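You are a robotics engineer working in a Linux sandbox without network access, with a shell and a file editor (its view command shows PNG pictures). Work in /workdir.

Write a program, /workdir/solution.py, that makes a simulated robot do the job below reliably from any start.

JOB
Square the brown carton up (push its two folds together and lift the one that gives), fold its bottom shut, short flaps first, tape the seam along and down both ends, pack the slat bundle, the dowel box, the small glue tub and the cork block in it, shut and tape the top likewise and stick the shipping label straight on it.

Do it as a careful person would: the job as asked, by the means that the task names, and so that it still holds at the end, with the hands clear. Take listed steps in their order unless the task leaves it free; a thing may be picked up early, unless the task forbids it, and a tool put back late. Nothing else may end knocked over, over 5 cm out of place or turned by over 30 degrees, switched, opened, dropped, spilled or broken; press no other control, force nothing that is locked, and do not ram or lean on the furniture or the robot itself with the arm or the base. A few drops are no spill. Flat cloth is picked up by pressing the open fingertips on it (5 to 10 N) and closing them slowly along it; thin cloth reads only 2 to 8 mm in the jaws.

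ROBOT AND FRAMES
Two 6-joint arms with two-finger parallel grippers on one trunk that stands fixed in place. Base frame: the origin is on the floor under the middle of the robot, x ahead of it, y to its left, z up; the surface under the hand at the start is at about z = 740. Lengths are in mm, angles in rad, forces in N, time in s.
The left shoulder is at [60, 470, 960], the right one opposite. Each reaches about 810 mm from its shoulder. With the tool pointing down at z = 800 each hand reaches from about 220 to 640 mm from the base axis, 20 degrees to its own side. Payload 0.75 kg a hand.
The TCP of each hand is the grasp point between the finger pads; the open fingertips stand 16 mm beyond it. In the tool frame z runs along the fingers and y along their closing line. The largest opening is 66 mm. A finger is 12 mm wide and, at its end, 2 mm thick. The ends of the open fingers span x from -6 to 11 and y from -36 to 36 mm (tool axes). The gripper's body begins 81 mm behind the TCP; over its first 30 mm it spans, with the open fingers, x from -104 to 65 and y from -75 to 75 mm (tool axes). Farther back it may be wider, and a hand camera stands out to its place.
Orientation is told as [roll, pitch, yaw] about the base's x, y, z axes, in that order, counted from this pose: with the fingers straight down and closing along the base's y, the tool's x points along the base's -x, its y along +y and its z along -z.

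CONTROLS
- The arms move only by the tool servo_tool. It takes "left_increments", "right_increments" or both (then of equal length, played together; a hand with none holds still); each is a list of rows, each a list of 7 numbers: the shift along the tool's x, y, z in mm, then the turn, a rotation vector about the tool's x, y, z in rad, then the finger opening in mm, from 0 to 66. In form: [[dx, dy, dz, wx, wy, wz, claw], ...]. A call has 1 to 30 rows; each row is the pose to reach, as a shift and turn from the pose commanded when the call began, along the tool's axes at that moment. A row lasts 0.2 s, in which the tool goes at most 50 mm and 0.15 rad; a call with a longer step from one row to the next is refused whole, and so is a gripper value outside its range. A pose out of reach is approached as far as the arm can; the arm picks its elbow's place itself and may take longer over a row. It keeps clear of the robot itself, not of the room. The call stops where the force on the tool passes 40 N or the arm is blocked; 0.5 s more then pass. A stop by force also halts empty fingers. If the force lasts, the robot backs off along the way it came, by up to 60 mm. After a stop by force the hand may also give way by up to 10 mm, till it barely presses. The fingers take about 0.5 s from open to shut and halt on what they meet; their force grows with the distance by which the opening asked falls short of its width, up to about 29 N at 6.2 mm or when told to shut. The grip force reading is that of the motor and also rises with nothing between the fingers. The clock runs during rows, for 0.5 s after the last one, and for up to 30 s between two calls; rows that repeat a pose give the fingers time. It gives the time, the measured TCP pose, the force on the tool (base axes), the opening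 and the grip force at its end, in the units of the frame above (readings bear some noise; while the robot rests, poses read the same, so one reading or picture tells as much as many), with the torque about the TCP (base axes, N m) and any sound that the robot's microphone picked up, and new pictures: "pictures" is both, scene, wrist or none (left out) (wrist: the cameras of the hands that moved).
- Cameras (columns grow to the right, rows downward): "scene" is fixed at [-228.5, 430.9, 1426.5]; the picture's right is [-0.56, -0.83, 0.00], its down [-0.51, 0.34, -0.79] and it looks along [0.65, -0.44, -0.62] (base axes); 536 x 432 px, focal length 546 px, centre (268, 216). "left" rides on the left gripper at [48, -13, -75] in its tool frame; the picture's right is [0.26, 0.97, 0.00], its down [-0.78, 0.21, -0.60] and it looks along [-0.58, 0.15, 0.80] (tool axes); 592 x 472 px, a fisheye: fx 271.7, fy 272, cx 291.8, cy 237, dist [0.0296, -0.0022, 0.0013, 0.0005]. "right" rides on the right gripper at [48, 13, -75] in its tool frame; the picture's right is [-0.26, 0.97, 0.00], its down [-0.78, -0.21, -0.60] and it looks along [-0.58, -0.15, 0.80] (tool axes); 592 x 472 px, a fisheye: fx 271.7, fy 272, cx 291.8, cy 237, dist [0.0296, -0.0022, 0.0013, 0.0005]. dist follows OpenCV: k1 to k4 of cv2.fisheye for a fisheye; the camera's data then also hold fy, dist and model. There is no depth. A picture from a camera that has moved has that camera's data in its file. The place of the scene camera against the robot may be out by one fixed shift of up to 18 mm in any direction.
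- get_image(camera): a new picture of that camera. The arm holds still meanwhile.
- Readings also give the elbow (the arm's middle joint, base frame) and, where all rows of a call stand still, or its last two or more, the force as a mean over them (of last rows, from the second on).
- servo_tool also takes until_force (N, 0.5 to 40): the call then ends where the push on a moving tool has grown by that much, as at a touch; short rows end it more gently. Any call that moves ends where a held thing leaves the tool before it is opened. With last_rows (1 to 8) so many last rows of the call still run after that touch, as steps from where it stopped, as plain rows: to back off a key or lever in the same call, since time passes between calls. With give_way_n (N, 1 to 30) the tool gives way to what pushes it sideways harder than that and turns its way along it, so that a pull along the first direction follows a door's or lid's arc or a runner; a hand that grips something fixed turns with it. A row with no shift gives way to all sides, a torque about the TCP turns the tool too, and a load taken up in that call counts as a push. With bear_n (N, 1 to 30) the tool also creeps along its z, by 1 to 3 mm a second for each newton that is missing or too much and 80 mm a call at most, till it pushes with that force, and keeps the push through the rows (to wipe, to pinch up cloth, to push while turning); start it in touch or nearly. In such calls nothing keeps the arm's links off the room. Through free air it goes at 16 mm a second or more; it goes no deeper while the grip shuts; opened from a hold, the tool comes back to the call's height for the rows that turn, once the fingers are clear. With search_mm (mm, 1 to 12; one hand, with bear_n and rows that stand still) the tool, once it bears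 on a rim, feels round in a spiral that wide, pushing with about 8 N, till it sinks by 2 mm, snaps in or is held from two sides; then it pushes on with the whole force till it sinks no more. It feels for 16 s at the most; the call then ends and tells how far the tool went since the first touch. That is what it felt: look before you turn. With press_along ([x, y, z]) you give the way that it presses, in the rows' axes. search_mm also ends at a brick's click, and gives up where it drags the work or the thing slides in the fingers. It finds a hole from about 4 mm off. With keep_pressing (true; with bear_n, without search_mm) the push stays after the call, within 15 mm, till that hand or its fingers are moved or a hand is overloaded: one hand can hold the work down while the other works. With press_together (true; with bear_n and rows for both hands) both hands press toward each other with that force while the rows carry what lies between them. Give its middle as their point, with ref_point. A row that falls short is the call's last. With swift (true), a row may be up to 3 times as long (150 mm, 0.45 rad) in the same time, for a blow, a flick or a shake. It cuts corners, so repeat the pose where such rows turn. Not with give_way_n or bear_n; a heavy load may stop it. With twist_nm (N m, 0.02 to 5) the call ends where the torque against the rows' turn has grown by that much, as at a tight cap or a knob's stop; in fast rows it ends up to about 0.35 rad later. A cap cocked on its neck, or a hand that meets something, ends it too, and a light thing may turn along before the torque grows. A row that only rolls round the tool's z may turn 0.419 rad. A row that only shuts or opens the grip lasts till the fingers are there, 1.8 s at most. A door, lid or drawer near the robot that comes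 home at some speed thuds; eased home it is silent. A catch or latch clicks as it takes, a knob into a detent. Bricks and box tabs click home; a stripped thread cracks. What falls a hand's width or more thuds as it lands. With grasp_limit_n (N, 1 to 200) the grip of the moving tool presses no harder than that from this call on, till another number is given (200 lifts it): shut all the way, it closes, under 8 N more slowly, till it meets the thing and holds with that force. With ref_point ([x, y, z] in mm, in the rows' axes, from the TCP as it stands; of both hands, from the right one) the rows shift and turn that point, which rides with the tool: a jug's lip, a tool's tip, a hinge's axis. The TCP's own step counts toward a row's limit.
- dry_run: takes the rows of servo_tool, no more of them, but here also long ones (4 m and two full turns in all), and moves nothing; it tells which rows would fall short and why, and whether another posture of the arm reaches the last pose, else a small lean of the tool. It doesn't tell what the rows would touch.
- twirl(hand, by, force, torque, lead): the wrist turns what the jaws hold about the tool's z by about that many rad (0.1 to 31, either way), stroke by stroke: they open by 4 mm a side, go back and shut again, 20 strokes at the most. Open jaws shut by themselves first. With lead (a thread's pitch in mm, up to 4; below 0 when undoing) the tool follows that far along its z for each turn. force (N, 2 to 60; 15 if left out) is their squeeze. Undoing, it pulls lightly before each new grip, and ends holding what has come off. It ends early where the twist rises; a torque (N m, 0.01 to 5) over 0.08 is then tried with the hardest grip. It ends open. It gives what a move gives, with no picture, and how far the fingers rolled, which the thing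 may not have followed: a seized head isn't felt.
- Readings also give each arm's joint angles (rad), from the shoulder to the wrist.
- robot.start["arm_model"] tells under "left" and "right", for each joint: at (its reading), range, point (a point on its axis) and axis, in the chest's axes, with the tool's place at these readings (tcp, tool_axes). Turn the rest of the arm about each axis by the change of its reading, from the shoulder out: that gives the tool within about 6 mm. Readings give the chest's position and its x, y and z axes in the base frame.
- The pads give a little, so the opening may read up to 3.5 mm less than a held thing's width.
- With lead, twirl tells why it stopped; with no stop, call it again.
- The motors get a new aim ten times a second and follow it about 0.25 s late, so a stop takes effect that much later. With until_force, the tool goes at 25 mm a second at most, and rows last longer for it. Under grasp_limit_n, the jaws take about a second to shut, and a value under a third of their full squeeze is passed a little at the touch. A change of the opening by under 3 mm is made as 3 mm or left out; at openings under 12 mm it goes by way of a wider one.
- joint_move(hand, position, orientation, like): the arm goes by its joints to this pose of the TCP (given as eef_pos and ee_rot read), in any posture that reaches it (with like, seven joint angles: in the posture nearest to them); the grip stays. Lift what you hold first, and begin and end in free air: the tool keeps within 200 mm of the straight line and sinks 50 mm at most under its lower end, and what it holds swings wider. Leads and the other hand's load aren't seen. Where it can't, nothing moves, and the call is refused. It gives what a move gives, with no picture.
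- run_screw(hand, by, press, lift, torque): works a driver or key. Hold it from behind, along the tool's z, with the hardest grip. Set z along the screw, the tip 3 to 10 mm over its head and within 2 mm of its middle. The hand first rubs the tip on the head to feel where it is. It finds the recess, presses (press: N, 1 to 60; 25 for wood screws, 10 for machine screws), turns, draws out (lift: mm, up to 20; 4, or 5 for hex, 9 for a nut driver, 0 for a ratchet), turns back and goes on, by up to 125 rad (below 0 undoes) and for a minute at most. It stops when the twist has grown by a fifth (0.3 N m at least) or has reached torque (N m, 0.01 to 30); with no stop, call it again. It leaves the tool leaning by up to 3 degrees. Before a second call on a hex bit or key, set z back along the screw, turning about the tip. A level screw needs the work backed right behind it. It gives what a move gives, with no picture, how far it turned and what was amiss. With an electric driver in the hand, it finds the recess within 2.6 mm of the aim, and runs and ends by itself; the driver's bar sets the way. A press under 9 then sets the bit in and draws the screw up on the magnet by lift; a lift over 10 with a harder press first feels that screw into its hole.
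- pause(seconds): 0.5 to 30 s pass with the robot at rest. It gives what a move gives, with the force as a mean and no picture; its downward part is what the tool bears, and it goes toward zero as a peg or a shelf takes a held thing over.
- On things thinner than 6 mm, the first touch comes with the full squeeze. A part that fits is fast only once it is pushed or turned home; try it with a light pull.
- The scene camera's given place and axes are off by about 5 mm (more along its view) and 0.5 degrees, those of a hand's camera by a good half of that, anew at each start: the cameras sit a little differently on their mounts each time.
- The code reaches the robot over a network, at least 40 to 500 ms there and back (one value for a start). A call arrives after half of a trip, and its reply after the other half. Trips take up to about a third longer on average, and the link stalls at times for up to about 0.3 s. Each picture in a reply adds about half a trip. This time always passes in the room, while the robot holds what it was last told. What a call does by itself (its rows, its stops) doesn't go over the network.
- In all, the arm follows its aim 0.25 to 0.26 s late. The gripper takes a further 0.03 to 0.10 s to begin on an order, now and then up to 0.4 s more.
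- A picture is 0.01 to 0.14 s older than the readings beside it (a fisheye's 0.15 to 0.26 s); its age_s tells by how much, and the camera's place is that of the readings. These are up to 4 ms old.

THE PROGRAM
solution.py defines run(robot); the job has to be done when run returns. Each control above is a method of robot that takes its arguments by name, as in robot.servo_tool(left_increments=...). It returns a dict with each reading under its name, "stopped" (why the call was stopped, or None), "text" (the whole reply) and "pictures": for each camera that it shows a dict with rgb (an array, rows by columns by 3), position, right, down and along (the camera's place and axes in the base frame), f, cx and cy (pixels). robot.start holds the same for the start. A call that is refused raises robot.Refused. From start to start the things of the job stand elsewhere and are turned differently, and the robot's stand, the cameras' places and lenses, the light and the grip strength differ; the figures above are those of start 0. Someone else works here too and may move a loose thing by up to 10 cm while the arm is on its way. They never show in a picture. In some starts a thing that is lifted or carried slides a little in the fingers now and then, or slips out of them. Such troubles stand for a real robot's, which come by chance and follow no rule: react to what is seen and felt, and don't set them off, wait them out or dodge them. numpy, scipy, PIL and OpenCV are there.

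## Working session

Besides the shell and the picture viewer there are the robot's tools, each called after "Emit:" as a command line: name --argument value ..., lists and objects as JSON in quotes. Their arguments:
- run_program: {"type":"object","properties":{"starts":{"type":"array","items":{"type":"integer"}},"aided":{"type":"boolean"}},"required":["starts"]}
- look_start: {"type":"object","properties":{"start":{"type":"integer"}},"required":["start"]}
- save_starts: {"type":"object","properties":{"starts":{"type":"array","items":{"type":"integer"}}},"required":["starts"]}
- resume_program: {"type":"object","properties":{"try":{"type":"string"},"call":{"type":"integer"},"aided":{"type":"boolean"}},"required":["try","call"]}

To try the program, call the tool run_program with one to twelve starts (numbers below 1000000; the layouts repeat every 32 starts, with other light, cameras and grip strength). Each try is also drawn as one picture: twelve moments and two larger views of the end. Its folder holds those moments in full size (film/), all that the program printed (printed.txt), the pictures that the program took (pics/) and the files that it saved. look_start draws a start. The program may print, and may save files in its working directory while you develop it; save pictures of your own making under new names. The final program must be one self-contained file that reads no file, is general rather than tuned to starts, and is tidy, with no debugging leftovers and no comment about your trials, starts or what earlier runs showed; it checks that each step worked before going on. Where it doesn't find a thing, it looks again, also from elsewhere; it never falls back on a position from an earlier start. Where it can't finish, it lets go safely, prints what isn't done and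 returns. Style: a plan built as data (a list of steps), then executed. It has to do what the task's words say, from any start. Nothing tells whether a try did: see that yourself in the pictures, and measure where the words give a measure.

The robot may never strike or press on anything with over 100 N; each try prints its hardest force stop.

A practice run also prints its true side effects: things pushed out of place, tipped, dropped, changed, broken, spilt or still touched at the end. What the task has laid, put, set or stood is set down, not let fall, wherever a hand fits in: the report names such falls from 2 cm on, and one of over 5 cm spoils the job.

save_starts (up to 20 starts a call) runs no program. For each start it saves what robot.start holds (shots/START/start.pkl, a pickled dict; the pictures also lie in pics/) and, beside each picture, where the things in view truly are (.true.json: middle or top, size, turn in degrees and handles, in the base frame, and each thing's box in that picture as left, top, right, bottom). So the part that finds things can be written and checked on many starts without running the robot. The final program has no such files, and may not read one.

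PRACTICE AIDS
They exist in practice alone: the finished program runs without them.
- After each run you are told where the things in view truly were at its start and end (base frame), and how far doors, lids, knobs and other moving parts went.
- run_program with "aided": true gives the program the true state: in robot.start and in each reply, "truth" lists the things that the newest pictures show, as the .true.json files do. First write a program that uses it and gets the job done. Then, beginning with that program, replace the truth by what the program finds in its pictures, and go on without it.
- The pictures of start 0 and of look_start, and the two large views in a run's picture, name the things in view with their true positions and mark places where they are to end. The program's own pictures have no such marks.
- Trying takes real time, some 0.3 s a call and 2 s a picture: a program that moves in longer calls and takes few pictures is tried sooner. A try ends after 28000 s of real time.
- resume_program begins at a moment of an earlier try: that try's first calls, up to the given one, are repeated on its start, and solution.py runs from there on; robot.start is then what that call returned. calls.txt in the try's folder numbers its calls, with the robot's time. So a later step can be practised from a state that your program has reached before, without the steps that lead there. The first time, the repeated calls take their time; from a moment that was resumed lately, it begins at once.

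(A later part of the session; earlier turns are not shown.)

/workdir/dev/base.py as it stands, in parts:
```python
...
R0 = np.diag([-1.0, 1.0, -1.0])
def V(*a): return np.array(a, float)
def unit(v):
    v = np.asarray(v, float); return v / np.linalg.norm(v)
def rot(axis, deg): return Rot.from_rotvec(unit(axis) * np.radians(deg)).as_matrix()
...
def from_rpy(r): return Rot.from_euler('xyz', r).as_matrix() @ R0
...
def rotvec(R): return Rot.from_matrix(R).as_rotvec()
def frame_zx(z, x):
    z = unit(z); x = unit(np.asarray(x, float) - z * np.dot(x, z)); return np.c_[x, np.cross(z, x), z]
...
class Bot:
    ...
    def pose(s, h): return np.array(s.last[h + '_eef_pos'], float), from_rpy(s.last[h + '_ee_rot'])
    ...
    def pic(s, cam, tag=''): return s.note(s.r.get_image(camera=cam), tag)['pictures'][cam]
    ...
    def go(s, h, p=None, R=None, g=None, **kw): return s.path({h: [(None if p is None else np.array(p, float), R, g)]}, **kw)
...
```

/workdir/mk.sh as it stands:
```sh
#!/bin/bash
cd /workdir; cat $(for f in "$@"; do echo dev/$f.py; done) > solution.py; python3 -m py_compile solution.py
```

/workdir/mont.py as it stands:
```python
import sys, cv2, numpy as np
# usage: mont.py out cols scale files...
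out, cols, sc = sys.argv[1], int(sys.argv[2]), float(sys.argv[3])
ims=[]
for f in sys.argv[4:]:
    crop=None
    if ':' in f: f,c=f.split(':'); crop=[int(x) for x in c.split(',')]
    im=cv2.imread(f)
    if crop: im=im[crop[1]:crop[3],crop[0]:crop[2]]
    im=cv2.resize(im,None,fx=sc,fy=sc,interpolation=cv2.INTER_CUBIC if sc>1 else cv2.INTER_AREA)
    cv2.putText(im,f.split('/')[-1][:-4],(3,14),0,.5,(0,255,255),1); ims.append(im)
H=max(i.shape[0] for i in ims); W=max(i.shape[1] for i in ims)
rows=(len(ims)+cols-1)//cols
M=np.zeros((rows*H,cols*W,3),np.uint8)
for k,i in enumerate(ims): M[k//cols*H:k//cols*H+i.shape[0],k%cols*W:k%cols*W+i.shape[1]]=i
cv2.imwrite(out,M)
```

View /workdir/v/a.png

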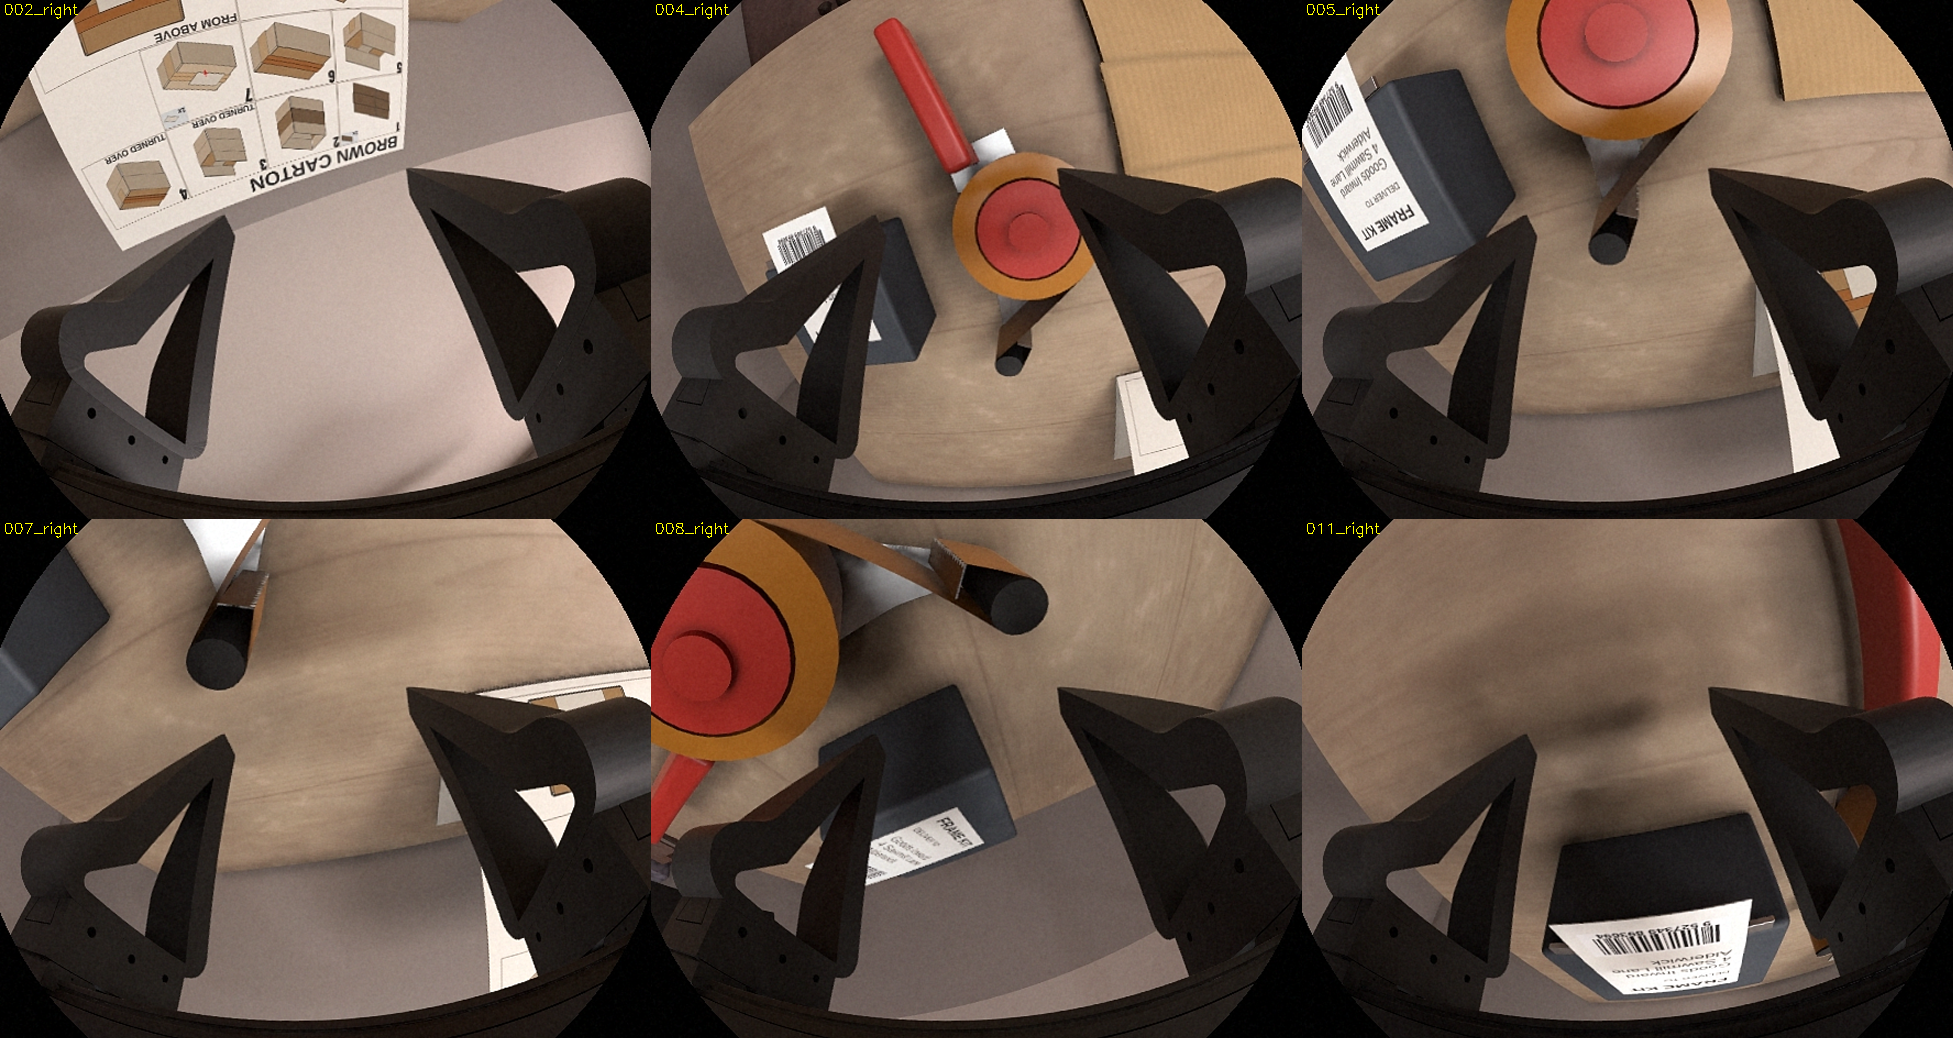

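```bash
cd /workdir; P=runs/003_start15/pics; python3 mont.py v/a.png 3 3 $P/005_right.png:190,60,390,260 $P/007_right.png:110,0,310,200 $P/008_right.png:170,0,370,200; python3 -c "
import cv2,numpy as np
a=cv2.imread('v/a.png'); b=cv2.imread('$P/002_right.png')[0:235,10:390][::-1,::-1]
b=cv2.resize(b,None,fx=3.3,fy=3.3,interpolation=cv2.INTER_CUBIC)
M=np.zeros((a.shape[0]+b.shape[0],a.shape[1],3),np.uint8);M[:a.shape[0]]=a;M[a.shape[0]:,:b.shape[1]]=b
cv2.imwrite('v/a.png',M)"
```

```text
(no output)
```

View /workdir/v/a.png

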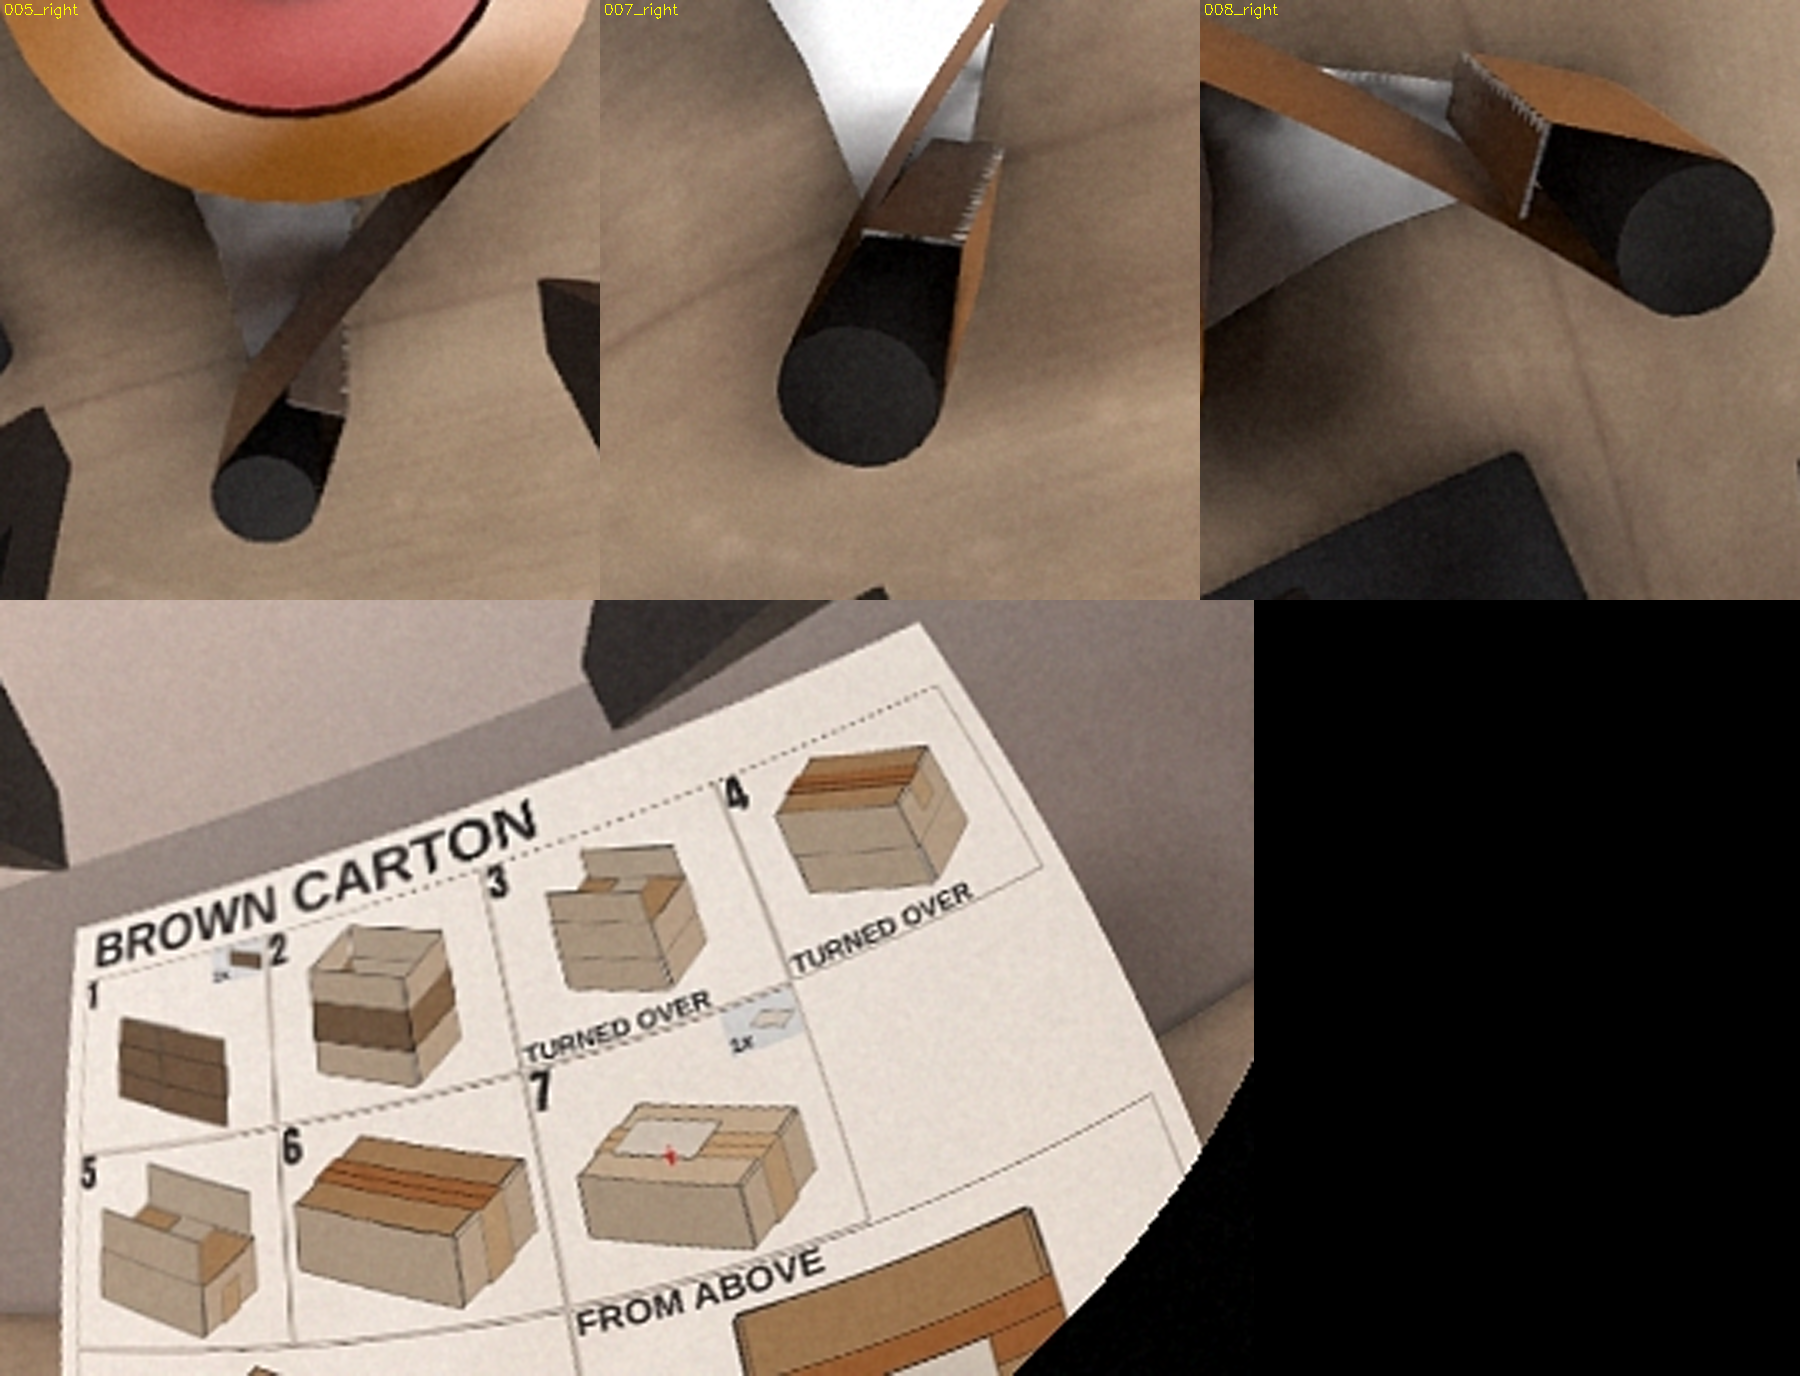

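```bash
cd /workdir
cat > dev/kin.py <<'EOF'
class Kin:
    def __init__(s, model, chest=(0, 0, 960)):
        k = [0, 1, 3, 4, 5, 6]
        s.at = np.array(model['at'])[k]; s.lim = np.array(model['range'])[k]
        s.pt = np.array(model['point'])[k] + chest; s.ax = np.array([unit(a) for a in np.array(model['axis'])[k]])
        s.p0 = np.array(model['tcp']) + chest
        s.Rt = Rot.from_matrix(np.array(model['tool_axes']).T).as_matrix()
    def chain(s, q):
        R = np.eye(3); t = np.zeros(3); pts = []; axs = []
        for i in range(6):
            pts.append(R @ s.pt[i] + t); axs.append(R @ s.ax[i])
            Ri = cv2.Rodrigues(s.ax[i] * (q[i] - s.at[i]))[0]
            t = R @ (s.pt[i] - Ri @ s.pt[i]) + t; R = R @ Ri
        return R @ s.p0 + t, R @ s.Rt, np.array(pts), np.array(axs)
    def fk(s, q): return s.chain(q)[:2]
    def ik(s, p, R, q0, n=60):
        q = np.array(q0, float)
        for _ in range(n):
            pp, RR, pts, axs = s.chain(q)
            e = np.r_[p - pp, 200 * rotvec(R @ RR.T)]
            if np.linalg.norm(e) < .05: break
            J = np.r_[np.cross(axs, pp - pts).T, 200 * axs.T]
            d = np.linalg.solve(J.T @ J + 100 * np.eye(6), J.T @ e)
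            q = np.clip(q + d * min(1, .4 / max(1e-9, abs(d).max())), s.lim[:, 0], s.lim[:, 1])
        return q, np.linalg.norm(e)
def q6(r, h): return np.array(r[h + '_joint angles'])[[0, 1, 3, 4, 5, 6]]
def cam_axes(c): return np.c_[c['right'], c['down'], c['along']]
def project(c, P, pose=None):
    p, R = pose if pose is not None else (c['position'], cam_axes(c))
    q = (np.asarray(P, float) - p) @ R
    if 'dist' in c:
        r = np.hypot(q[..., 0], q[..., 1]) + 1e-9; t = np.arctan2(r, q[..., 2]); k = c['dist']; t2 = t * t
        s = t * (1 + t2 * (k[0] + t2 * (k[1] + t2 * (k[2] + t2 * k[3])))) / r
    else: s = 1 / np.maximum(q[..., 2], 1e-3)
    return np.stack([c['cx'] + c['f'] * s * q[..., 0], c['cy'] + c.get('fy', c['f']) * s * q[..., 1]], -1)
def rays(c, uv, pose=None):
    p, R = pose if pose is not None else (c['position'], cam_axes(c))
    uv = np.asarray(uv, float); x = (uv[..., 0] - c['cx']) / c['f']; y = (uv[..., 1] - c['cy']) / c.get('fy', c['f'])
    if 'dist' in c:
        d = np.hypot(x, y) + 1e-9; t = d.copy(); k = c['dist']
        for _ in range(8): t2 = t * t; t = d / (1 + t2 * (k[0] + t2 * (k[1] + t2 * (k[2] + t2 * k[3]))))
        v = np.stack([x / d * np.sin(t), y / d * np.sin(t), np.cos(t)], -1)
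    else:
        v = np.stack([x, y, np.ones_like(x)], -1); v /= np.linalg.norm(v, axis=-1, keepdims=True)
    return v @ R.T
def on_plane(c, uv, z, pose=None):
    p = pose[0] if pose is not None else c['position']
    v = rays(c, uv, pose); return p + v * ((z - p[2]) / v[..., 2])[..., None]
def topview(c, z, x0, x1, y0, y1, mm=1.0, pose=None):
    xs = np.arange(x1, x0, -mm); ys = np.arange(y1, y0, -mm)
    P = np.stack([*np.meshgrid(xs, ys, indexing='ij'), np.full((len(xs), len(ys)), float(z))], -1)
    uv = project(c, P, pose).astype(np.float32)
    return cv2.remap(c['rgb'], uv[..., 0], uv[..., 1], cv2.INTER_LINEAR)
EOF
cat > off.py <<'EOF'
exec(open('/workdir/dev/base.py').read()); exec(open('/workdir/dev/kin.py').read())
import json, glob, sys
def shot(s):
    d = pickle.load(open(f'/workdir/shots/{s}/start.pkl', 'rb')); th = {}
    for c in ['scene', 'left', 'right']:
        for t in json.load(open(f'/workdir/shots/{s}/pics/000_{c}.true.json'))['things']:
            th.setdefault(t['name'], dict(t))['box_' + c] = t.get('box')
    return d, th
def rundir(n): return sorted(glob.glob(f'/workdir/runs/{int(n):03d}_*'))[0]
def runlog(n): return pickle.load(open(rundir(n) + '/log.pkl', 'rb'))
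def save(im, n='a'): cv2.imwrite(f'/workdir/v/{n}.png', im[..., ::-1] if im.ndim == 3 else im)
def tile(ims, cols):
    H=max(i.shape[0] for i in ims); W=max(i.shape[1] for i in ims); rows=(len(ims)+cols-1)//cols
    M=np.zeros((rows*H,cols*W,3),np.uint8)
    for k,i in enumerate(ims): M[k//cols*H:k//cols*H+i.shape[0],k%cols*W:k%cols*W+i.shape[1]]=i if i.ndim==3 else i[...,None]
    return M
EOF
python3 -c "
from off import *
L=runlog(3)
print(L[2][1].keys()); print(L[4][1]['truth'])
print([t for t in L[-1][1]['truth'] if 'feeder' in t['name']])
for tag,r,c in L: print(tag,[l for l in r['text'].split('\n') if not l.startswith(('left_', 'right_', 'time', 'chest'))])
K=Kin(L[0][1]['arm_model']['right'])
for tag,r,c in L:
    p,R=K.fk(q6(r,'right')); print(p-r['right_eef_pos'], np.degrees(rotvec(R@from_rpy(r['right_ee_rot']).T)))
print(K.chain(np.zeros(6)))
print(Kin(L[0][1]['arm_model']['left']).chain(np.zeros(6)))
ims=[]
for s in [0,1,2,3]:
    d,th=shot(s)
    for cam in ['scene','left','right']:
        im=topview(d['pictures'][cam],752,150,750,-400,500,1.5).copy()
        t=th['brown carton']; R=rot(Z,t['yaw']); c=V(*t['centre'])
        P=np.array([c+R@V(a,b,0) for a,b in [(-110,-120),(260,-120),(260,120),(-110,120)]])
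        cv2.polylines(im,[np.int32(np.c_[(500-P[:,1])/1.5,(750-P[:,0])/1.5])],True,(0,255,0),1)
        ims.append(im)
save(tile(ims,3))
"
```

```text
dict_keys(['stopped', 'text', 'time', 'left_eef_pos', 'left_ee_rot', 'left_contact_force', 'left_ft_torque', 'left_width', 'left_gripper_force', 'left_joint angles', 'left_elbow', 'right_eef_pos', 'right_ee_rot', 'right_contact_force', 'right_ft_torque', 'right_width', 'right_gripper_force', 'right_joint angles', 'right_elbow', "right joints allow a turn about the tool's z of", 'chest position', 'chest axes', 'truth', 'pictures'])
[{'name': 'brown carton', 'centre': [433.0, 75.0, 742.0], 'size': [220.0, 91.0, 4.0], 'yaw': -90.0, 'tilt': 0, 'foot_top_z': [740.0, 743.0]}, {'name': 'slat bundle', 'centre': [451.0, 364.0, 755.0], 'size': [140.0, 46.0, 30.0], 'yaw': -178.0, 'tilt': 0, 'foot_top_z': [740.0, 770.0]}, {'name': 'brown carton inside', 'top': [393.0, 75.0, 818.0], 'size': [208.0, 138.0], 'yaw': -90.0}, {'name': 'dowel box', 'centre': [431.0, 476.0, 757.0], 'size': [85.0, 52.0, 34.0], 'yaw': 71.0, 'tilt': 0, 'foot_top_z': [740.0, 774.0]}, {'name': 'small glue tub', 'centre': [609.0, 54.0, 757.0], 'size': [55.0, 55.0, 34.0], 'yaw': 3.0, 'tilt': 0, 'foot_top_z': [740.0, 774.0]}, {'name': 'cork block', 'centre': [610.0, 206.0, 754.0], 'size': [90.0, 50.0, 28.0], 'yaw': 98.0, 'tilt': 0, 'foot_top_z': [740.0, 768.0]}, {'name': 'shipping label', 'centre': [493.0, -445.0, 815.0], 'size': [76.0, 114.0, 0.0], 'yaw': -90.0, 'tilt': 0, 'foot_top_z': [814.0, 816.0]}, {'name': 'red tape gun', 'centre': [462.0, -291.0, 769.0], 'size': [307.0, 125.0, 58.0], 'yaw': 10.0, 'tilt': 0, 'foot_top_z': [740.0, 798.0], 'handles': [[373.0, -324.0, 769.0]]}, {'name': 'label feeder', 'centre': [519.0, -445.0, 777.0], 'size': [120.0, 118.0, 75.0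], 'yaw': -90.0, 'tilt': 0, 'foot_top_z': [740.0, 815.0]}, {'name': 'brown carton right wall', 'centre': [433.0, -110.0, 744.0], 'moves': 'turns', 'axis': [-1.0, 0.0, 0.0], 'pivot': [433.0, -35.0, 743.0], 'now': 2.0, 'shut_open': [90.0, 0.0]}, {'name': 'brown carton right bottom flap', 'centre': [353.0, -110.0, 744.0], 'handles': [[323.0, -86.0, 744.0]], 'moves': 'turns', 'axis': [0.0, 1.0, -0.03], 'pivot': [391.0, -110.0, 744.0], 'now': -0.0, 'shut_open': [90.0, 0.0]}, {'name': 'brown carton back wall', 'centre': [433.0, -75.0, 751.0], 'moves': 'turns', 'axis': [-1.0, 0.0, 0.0], 'pivot': [433.0, -185.0, 749.0], 'now': 178.0, 'shut_open': [90.0, 0.0]}, {'name': 'brown carton back top flap', 'centre': [517.0, -75.0, 751.0], 'handles': [[547.0, -75.0, 751.0]], 'moves': 'turns', 'axis': [0.0, 1.0, 0.0], 'pivot': [479.0, -75.0, 751.0], 'now': 0.0, 'shut_open': [90.0, 0.0]}, {'name': 'brown carton back bottom flap', 'centre': [349.0, -75.0, 751.0], 'handles': [[319.0, -110.0, 751.0]], 'moves': 'turns', 'axis': [0.0, -1.0, 0.0], 'pivot': [387.0, -75.0, 751.0], 'now': 0.0, 'shut_open': [90.0, 0.0]}, {'name': 'brown carton front top flap', 'centre': [517.0, 75.0, 742.0], 'handles': [[547.0, 75.0, 742.0]], 'moves': 'turns', 'axis': [0.0, -1.0, 0.0], 'pivot': [479.0, 75.0, 742.0], 'now': 0.0, 'shut_open': [90.0, 0.0]}, {'name': 'brown carton front bottom flap', 'centre': [349.0, 75.0, 742.0], 'handles': [[319.0, 111.0, 742.0]], 'moves': 'turns', 'axis': [0.0, 1.0, 0.0], 'pivot': [387.0, 75.0, 742.0], 'now': 0.0, 'shut_open': [90.0, 0.0]}]
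[{'name': 'label feeder', 'centre': [519.0, -445.0, 777.0], 'size': [120.0, 118.0, 75.0], 'yaw': -90.0, 'tilt': 0, 'foot_top_z': [740.0, 815.0]}]
start []
park ["left joints allow a turn about the tool's z of: [3.142, -2.967]"]
card ["right joints allow a turn about the tool's z of: [0.873, -5.236]"]
back ["right joints allow a turn about the tool's z of: [2.094, -3.84]"]
gun ["right joints allow a turn about the tool's z of: [2.618, -3.316]"]
gun2 ["right joints allow a turn about the tool's z of: [2.618, -3.316]"]
gun3 ["right joints allow a turn about the tool's z of: [2.618, -3.316]"]
gun4 ["right joints allow a turn about the tool's z of: [0.873, -5.236]"]
label ["right joints allow a turn about the tool's z of: [2.967, -2.967]"]
label2 ["right joints allow a turn about the tool's z of: [2.967, -3.142]"]
[ 0.31 -0.58 -1.06] [-0.07 -0.03 -0.11]
[ 0.3  -0.43 -1.06] [-0.06  0.07 -0.11]
[-0.17  0.63  0.55] [ 0.08 -0.03  0.15]
[ 0.21 -0.47  0.14] [-0.01  0.02 -0.04]
[0.36 0.24 0.04] [ 0.05  0.01 -0.09]
[ 0.19 -0.26  0.02] [-0.   -0.12 -0.01]
[-0.3   0.59 -0.2 ] [0.03 0.12 0.1 ]
[0.18 0.3  0.64] [ 0.09 -0.1   0.08]
[-0.38  0.07 -0.82] [0.03 0.09 0.04]
[-0.03 -0.02 -0.08] [ 0.02 -0.01 -0.07]
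(array([ 119.52, -469.99, 1759.77]), array([[ 1., -0., -0.],
       [ 0.,  1., -0.],
       [ 0.,  0.,  1.]]), array([[  60.  , -470.  ,  911.9 ],
       [  60.  , -470.  ,  960.  ],
       [ 119.54, -469.96, 1260.03],
       [ 119.64, -469.99, 1460.  ],
       [ 119.59, -470.04, 1560.02],
       [ 119.6 , -469.97, 1664.75]]), array([[ 0.,  0.,  1.],
       [ 0.,  1.,  0.],
       [ 0.,  1.,  0.],
       [ 0., -0.,  1.],
       [ 0.,  1.,  0.],
       [ 0., -0.,  1.]]))
(array([ 119.27,  469.98, 1759.72]), array([[ 1.,  0., -0.],
       [-0.,  1.,  0.],
       [ 0., -0.,  1.]]), array([[  60.  ,  470.  ,  912.  ],
       [  60.  ,  470.  ,  960.  ],
       [ 119.51,  470.  , 1259.95],
       [ 119.46,  469.98, 1459.96],
       [ 119.44,  469.97, 1559.97],
       [ 119.41,  469.97, 1664.7 ]]), array([[ 0.,  0., -1.],
       [-0.,  1.,  0.],
       [-0.,  1.,  0.],
       [ 0.,  0., -1.],
       [-0.,  1., -0.],
       [ 0.,  0., -1.]]))
```

View /workdir/v/a.png

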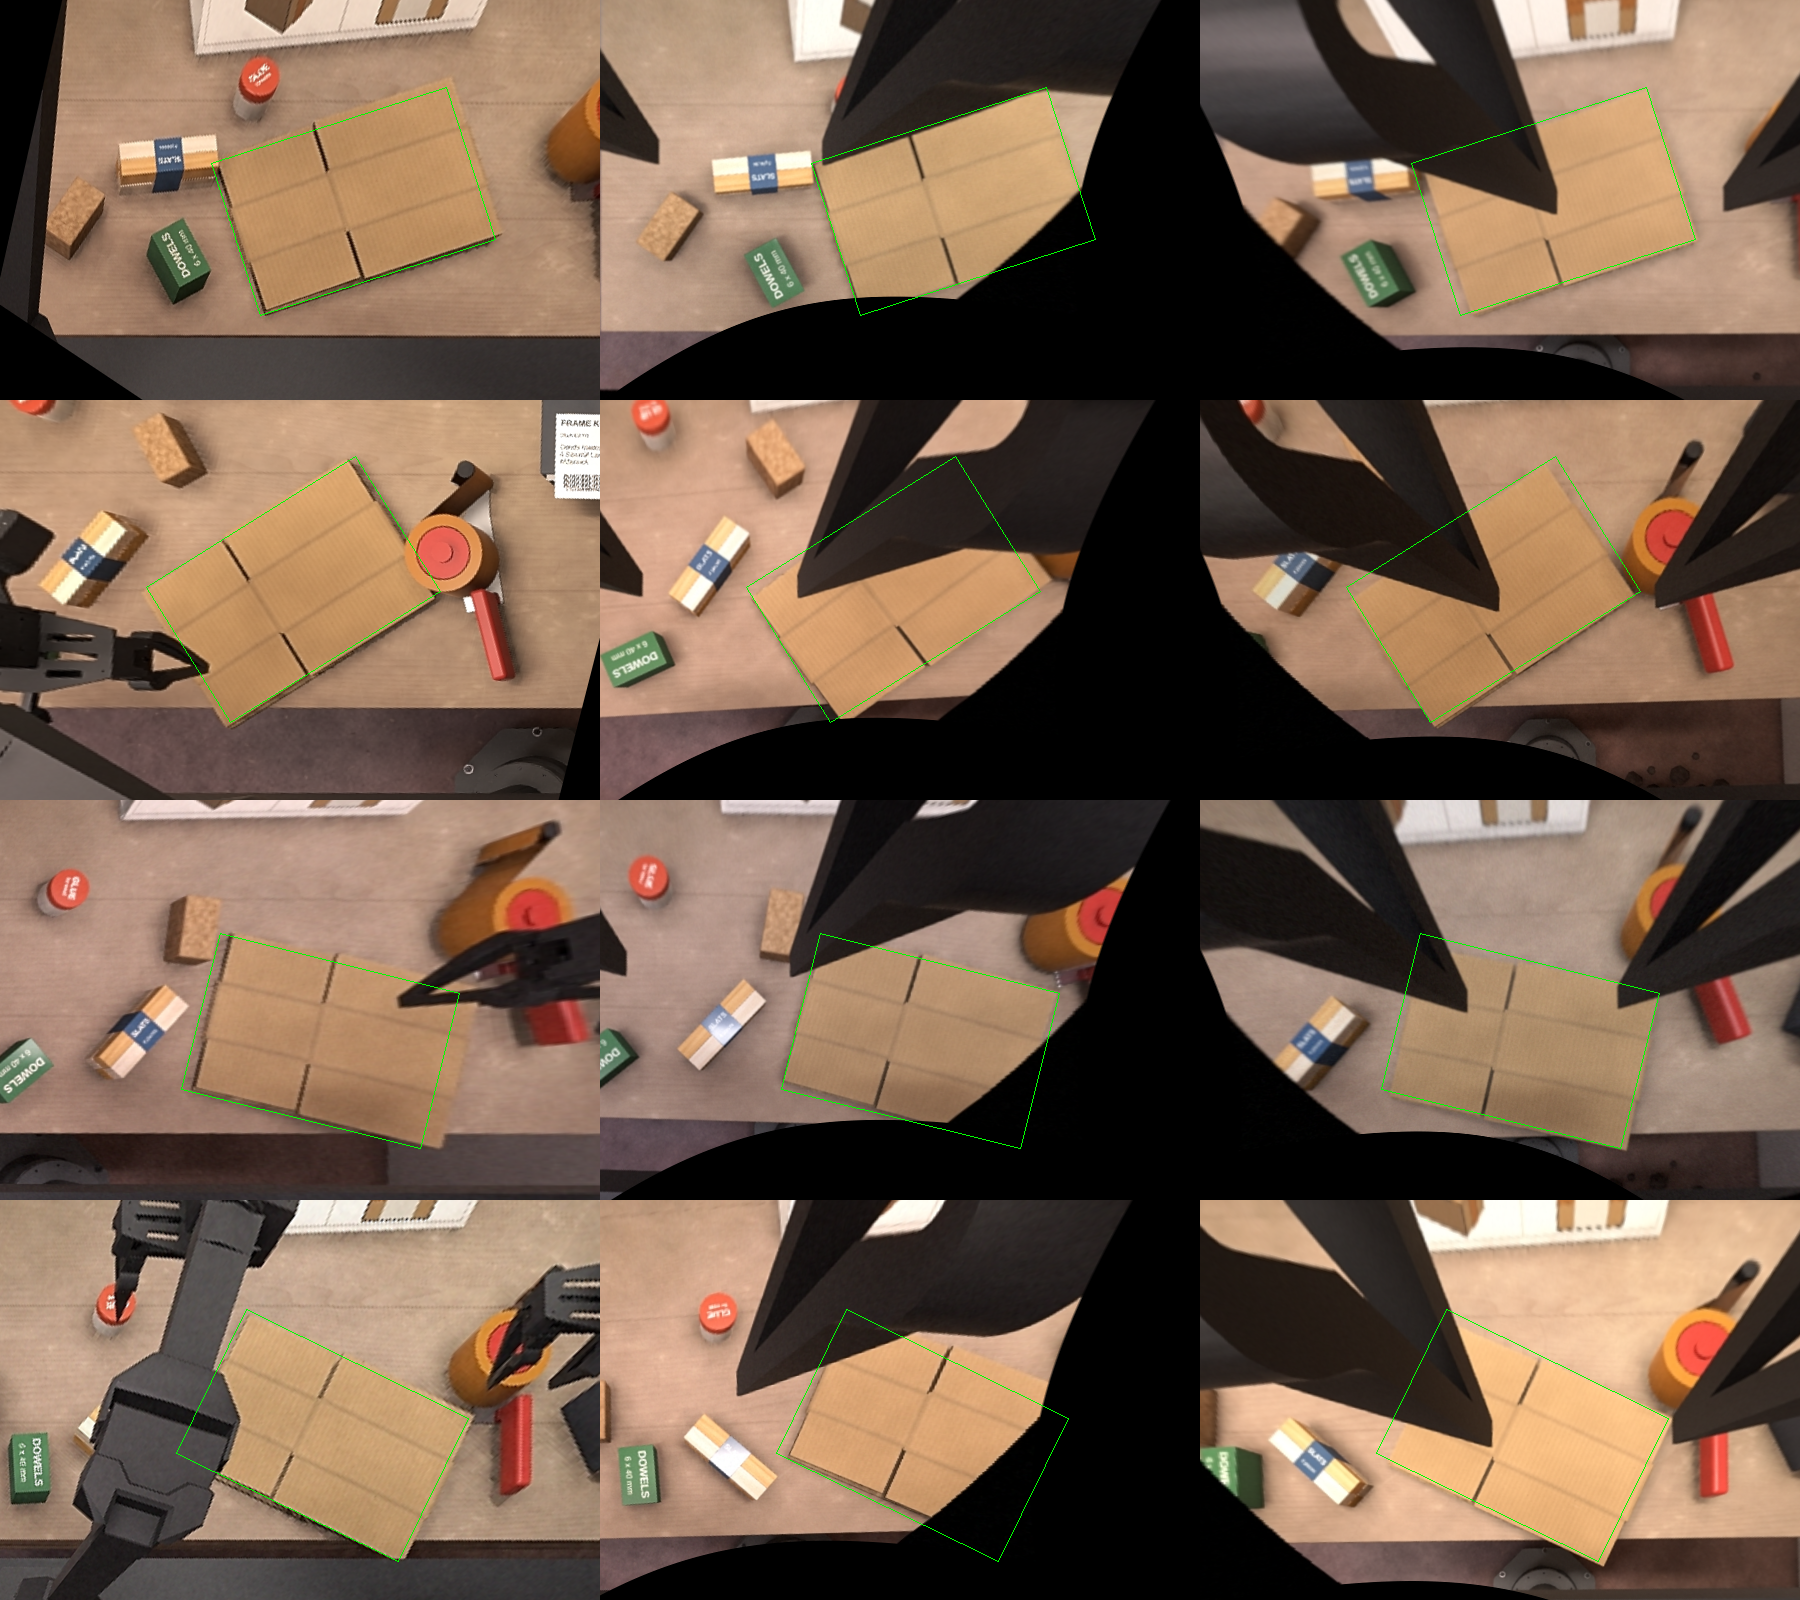

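```bash
cd /workdir; cat > dev/e2.py <<'EOF'
def run(robot):
    b = Bot(robot)
    try:
        # right camera looks along +y at the left hand
        camR = np.array([[-0.26, 0.97, 0.0], [-0.78, -0.21, -0.60], [-0.58, -0.15, 0.80]]).T
        b.go('left', V(400, 250, 900), R0, tag='l', quiet=True)
        b.go('right', V(400, 60, 990), frame_zx(V(0.25, 1, .75), V(0, 0, -1)) , tag='r', quiet=True)
        b.go('right', V(400, 60, 1040), None , tag='r', quiet=True)
        for yaw, g in [(0, 66), (-90, 66), (-90, 0), (0, 0), (90, 0)]:
            b.go('left', V(400, 250, 880), rot(Z, yaw) @ R0, g, tag='l', hold=3, quiet=True)
            b.pic('right', f'y{yaw}g{g}')
    finally:
        b.save()
EOF
./mk.sh base kin e2
```

```text
(no output)
```

Emit:
run_program --starts '[15]'

```text
start 15: the program ran to its end; ended at 21 s after 13 calls; force stops 0; side effects: none; picture: runs/004_start15/film.png
truly, at the start (base frame, mm): brown carton middle [433.0, 75.0, 742.0], turned -90.0 degrees; slat bundle middle [451.0, 364.0, 755.0], turned -178.0 degrees; brown carton inside top [393.0, 75.0, 818.0], turned -90.0 degrees; dowel box middle [431.0, 476.0, 757.0], turned 71.0 degrees; small glue tub middle [609.0, 54.0, 757.0], turned 3.0 degrees; cork block middle [610.0, 206.0, 754.0], turned 98.0 degrees; shipping label middle [493.0, -445.0, 815.0], turned -90.0 degrees; brown carton back bottom flap middle [349.0, -75.0, 751.0], turned to 0.0 degrees (shut 90.0, open 0.0); brown carton back wall middle [433.0, -75.0, 751.0], turned to 178.0 degrees (shut 90.0, open 0.0); brown carton left wall middle [433.0, 110.0, 748.0], turned to 2.0 degrees (shut 90.0, open 0.0); brown carton left top flap middle [513.0, 110.0, 748.0], turned to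 0.0 degrees (shut 90.0, open 0.0); brown carton left bottom flap middle [353.0, 110.0, 748.0], turned to 0.0 degrees (shut 90.0, open 0.0); brown carton front bottom flap middle [349.0, 75.0, 742.0], turned to 0.0 degrees (shut 90.0, open 0.0); brown carton back top flap middle [517.0, -75.0, 751.0], turned to 0.0 degrees (shut 90.0, open 0.0); brown carton front top flap middle [517.0, 75.0, 742.0], turned to 0.0 degrees (shut 90.0, open 0.0); red tape gun middle [462.0, -291.0, 769.0], turned 10.0 degrees
truly, at the end (base frame, mm): brown carton middle [433.0, 75.0, 742.0], turned -90.0 degrees; slat bundle middle [451.0, 364.0, 755.0], turned -178.0 degrees; brown carton inside top [393.0, 75.0, 818.0], turned -90.0 degrees; dowel box middle [431.0, 476.0, 757.0], turned 71.0 degrees; small glue tub middle [609.0, 54.0, 757.0], turned 3.0 degrees; cork block middle [610.0, 206.0, 754.0], turned 98.0 degrees; shipping label middle [493.0, -445.0, 815.0], turned -90.0 degrees; brown carton left wall middle [433.0, 110.0, 748.0], turned to 2.0 degrees (shut 90.0, open 0.0); brown carton left bottom flap middle [353.0, 110.0, 748.0], turned to 0.0 degrees (shut 90.0, open 0.0); brown carton left top flap middle [513.0, 110.0, 748.0], turned to 0.0 degrees (shut 90.0, open 0.0); brown carton front bottom flap middle [349.0, 75.0, 742.0], turned to 0.0 degrees (shut 90.0, open 0.0); brown carton front top flap middle [517.0, 75.0, 742.0], turned to 0.0 degrees (shut 90.0, open 0.0); brown carton back wall middle [433.0, -75.0, 751.0], turned to 178.0 degrees (shut 90.0, open 0.0); brown carton back bottom flap middle [349.0, -75.0, 751.0], turned to 0.0 degrees (shut 90.0, open 0.0); brown carton back top flap middle [517.0, -75.0, 751.0], turned to 0.0 degrees (shut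 90.0, open 0.0); red tape gun middle [462.0, -291.0, 769.0], turned 10.0 degrees
truly, parts that move: brown carton back bottom flap turns from 90 (shut) to 0 (open) degrees: 0 at the start, 0 to 0 on the way, 0 at the end; brown carton back wall turns from 90 (shut) to 0 (open) degrees: 178 at the start, 178 to 178 on the way, 178 at the end; brown carton left wall turns from 90 (shut) to 0 (open) degrees: 2 at the start, 2 to 2 on the way, 2 at the end; brown carton left top flap turns from 90 (shut) to 0 (open) degrees: 0 at the start, 0 to 0 on the way, 0 at the end; brown carton left bottom flap turns from 90 (shut) to 0 (open) degrees: 0 at the start, 0 to 0 on the way, 0 at the end; brown carton front bottom flap turns from 90 (shut) to 0 (open) degrees: 0 at the start, 0 to 0 on the way, 0 at the end; brown carton back top flap turns from 90 (shut) to 0 (open) degrees: 0 at the start, 0 to 0 on the way, 0 at the end; brown carton front top flap turns from 90 (shut) to 0 (open) degrees: 0 at the start, 0 to 0 on the way, 0 at the end
```

```bash
cd /workdir; ls runs; python3 -c "
from off import *
n=int(sorted(os.listdir('runs'))[-1][:3])
L=runlog(n); ims=[]
for tag,r,c in L:
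    if tag.startswith('y'):
        cam=r['pictures']['right']; p=V(*r['left_eef_pos']); R=from_rpy(r['left_ee_rot'])
        ax=0 if tag.startswith('y0') else 1
        u=np.arange(-140,140,.5); w=np.arange(-230,40,.5)
        P=p+u[None,:,None]*R[:,ax]+w[:,None,None]*R[:,2]
        uv=project(cam,P).astype(np.float32)
        im=cv2.remap(cam['rgb'],uv[...,0],uv[...,1],cv2.INTER_CUBIC); im=np.uint8(255*(im/255.)**.55)
        for k in range(-120,140,20):
            x=int((k+140)*2); im[::4,x]=(0,255,0); cv2.putText(im,str(k),(x-10,535),0,.35,(255,255,0))
        for k in range(-220,40,20):
            y=int((k+230)*2); im[y,::4]=(0,255,0); cv2.putText(im,str(k),(0,y),0,.35,(255,255,0))
        ims.append(im)
ims.append(cam['rgb'][:,16:576])
save(tile(ims,3))
"
```

```text
003_start15
004_start15Traceback (most recent call last):
  File "<string>", line 7, in <module>
    cam=r['pictures']['right']; p=V(*r['left_eef_pos']); R=from_rpy(r['left_ee_rot'])
                                     ~^^^^^^^^^^^^^^^^
KeyError: 'left_eef_pos'
```

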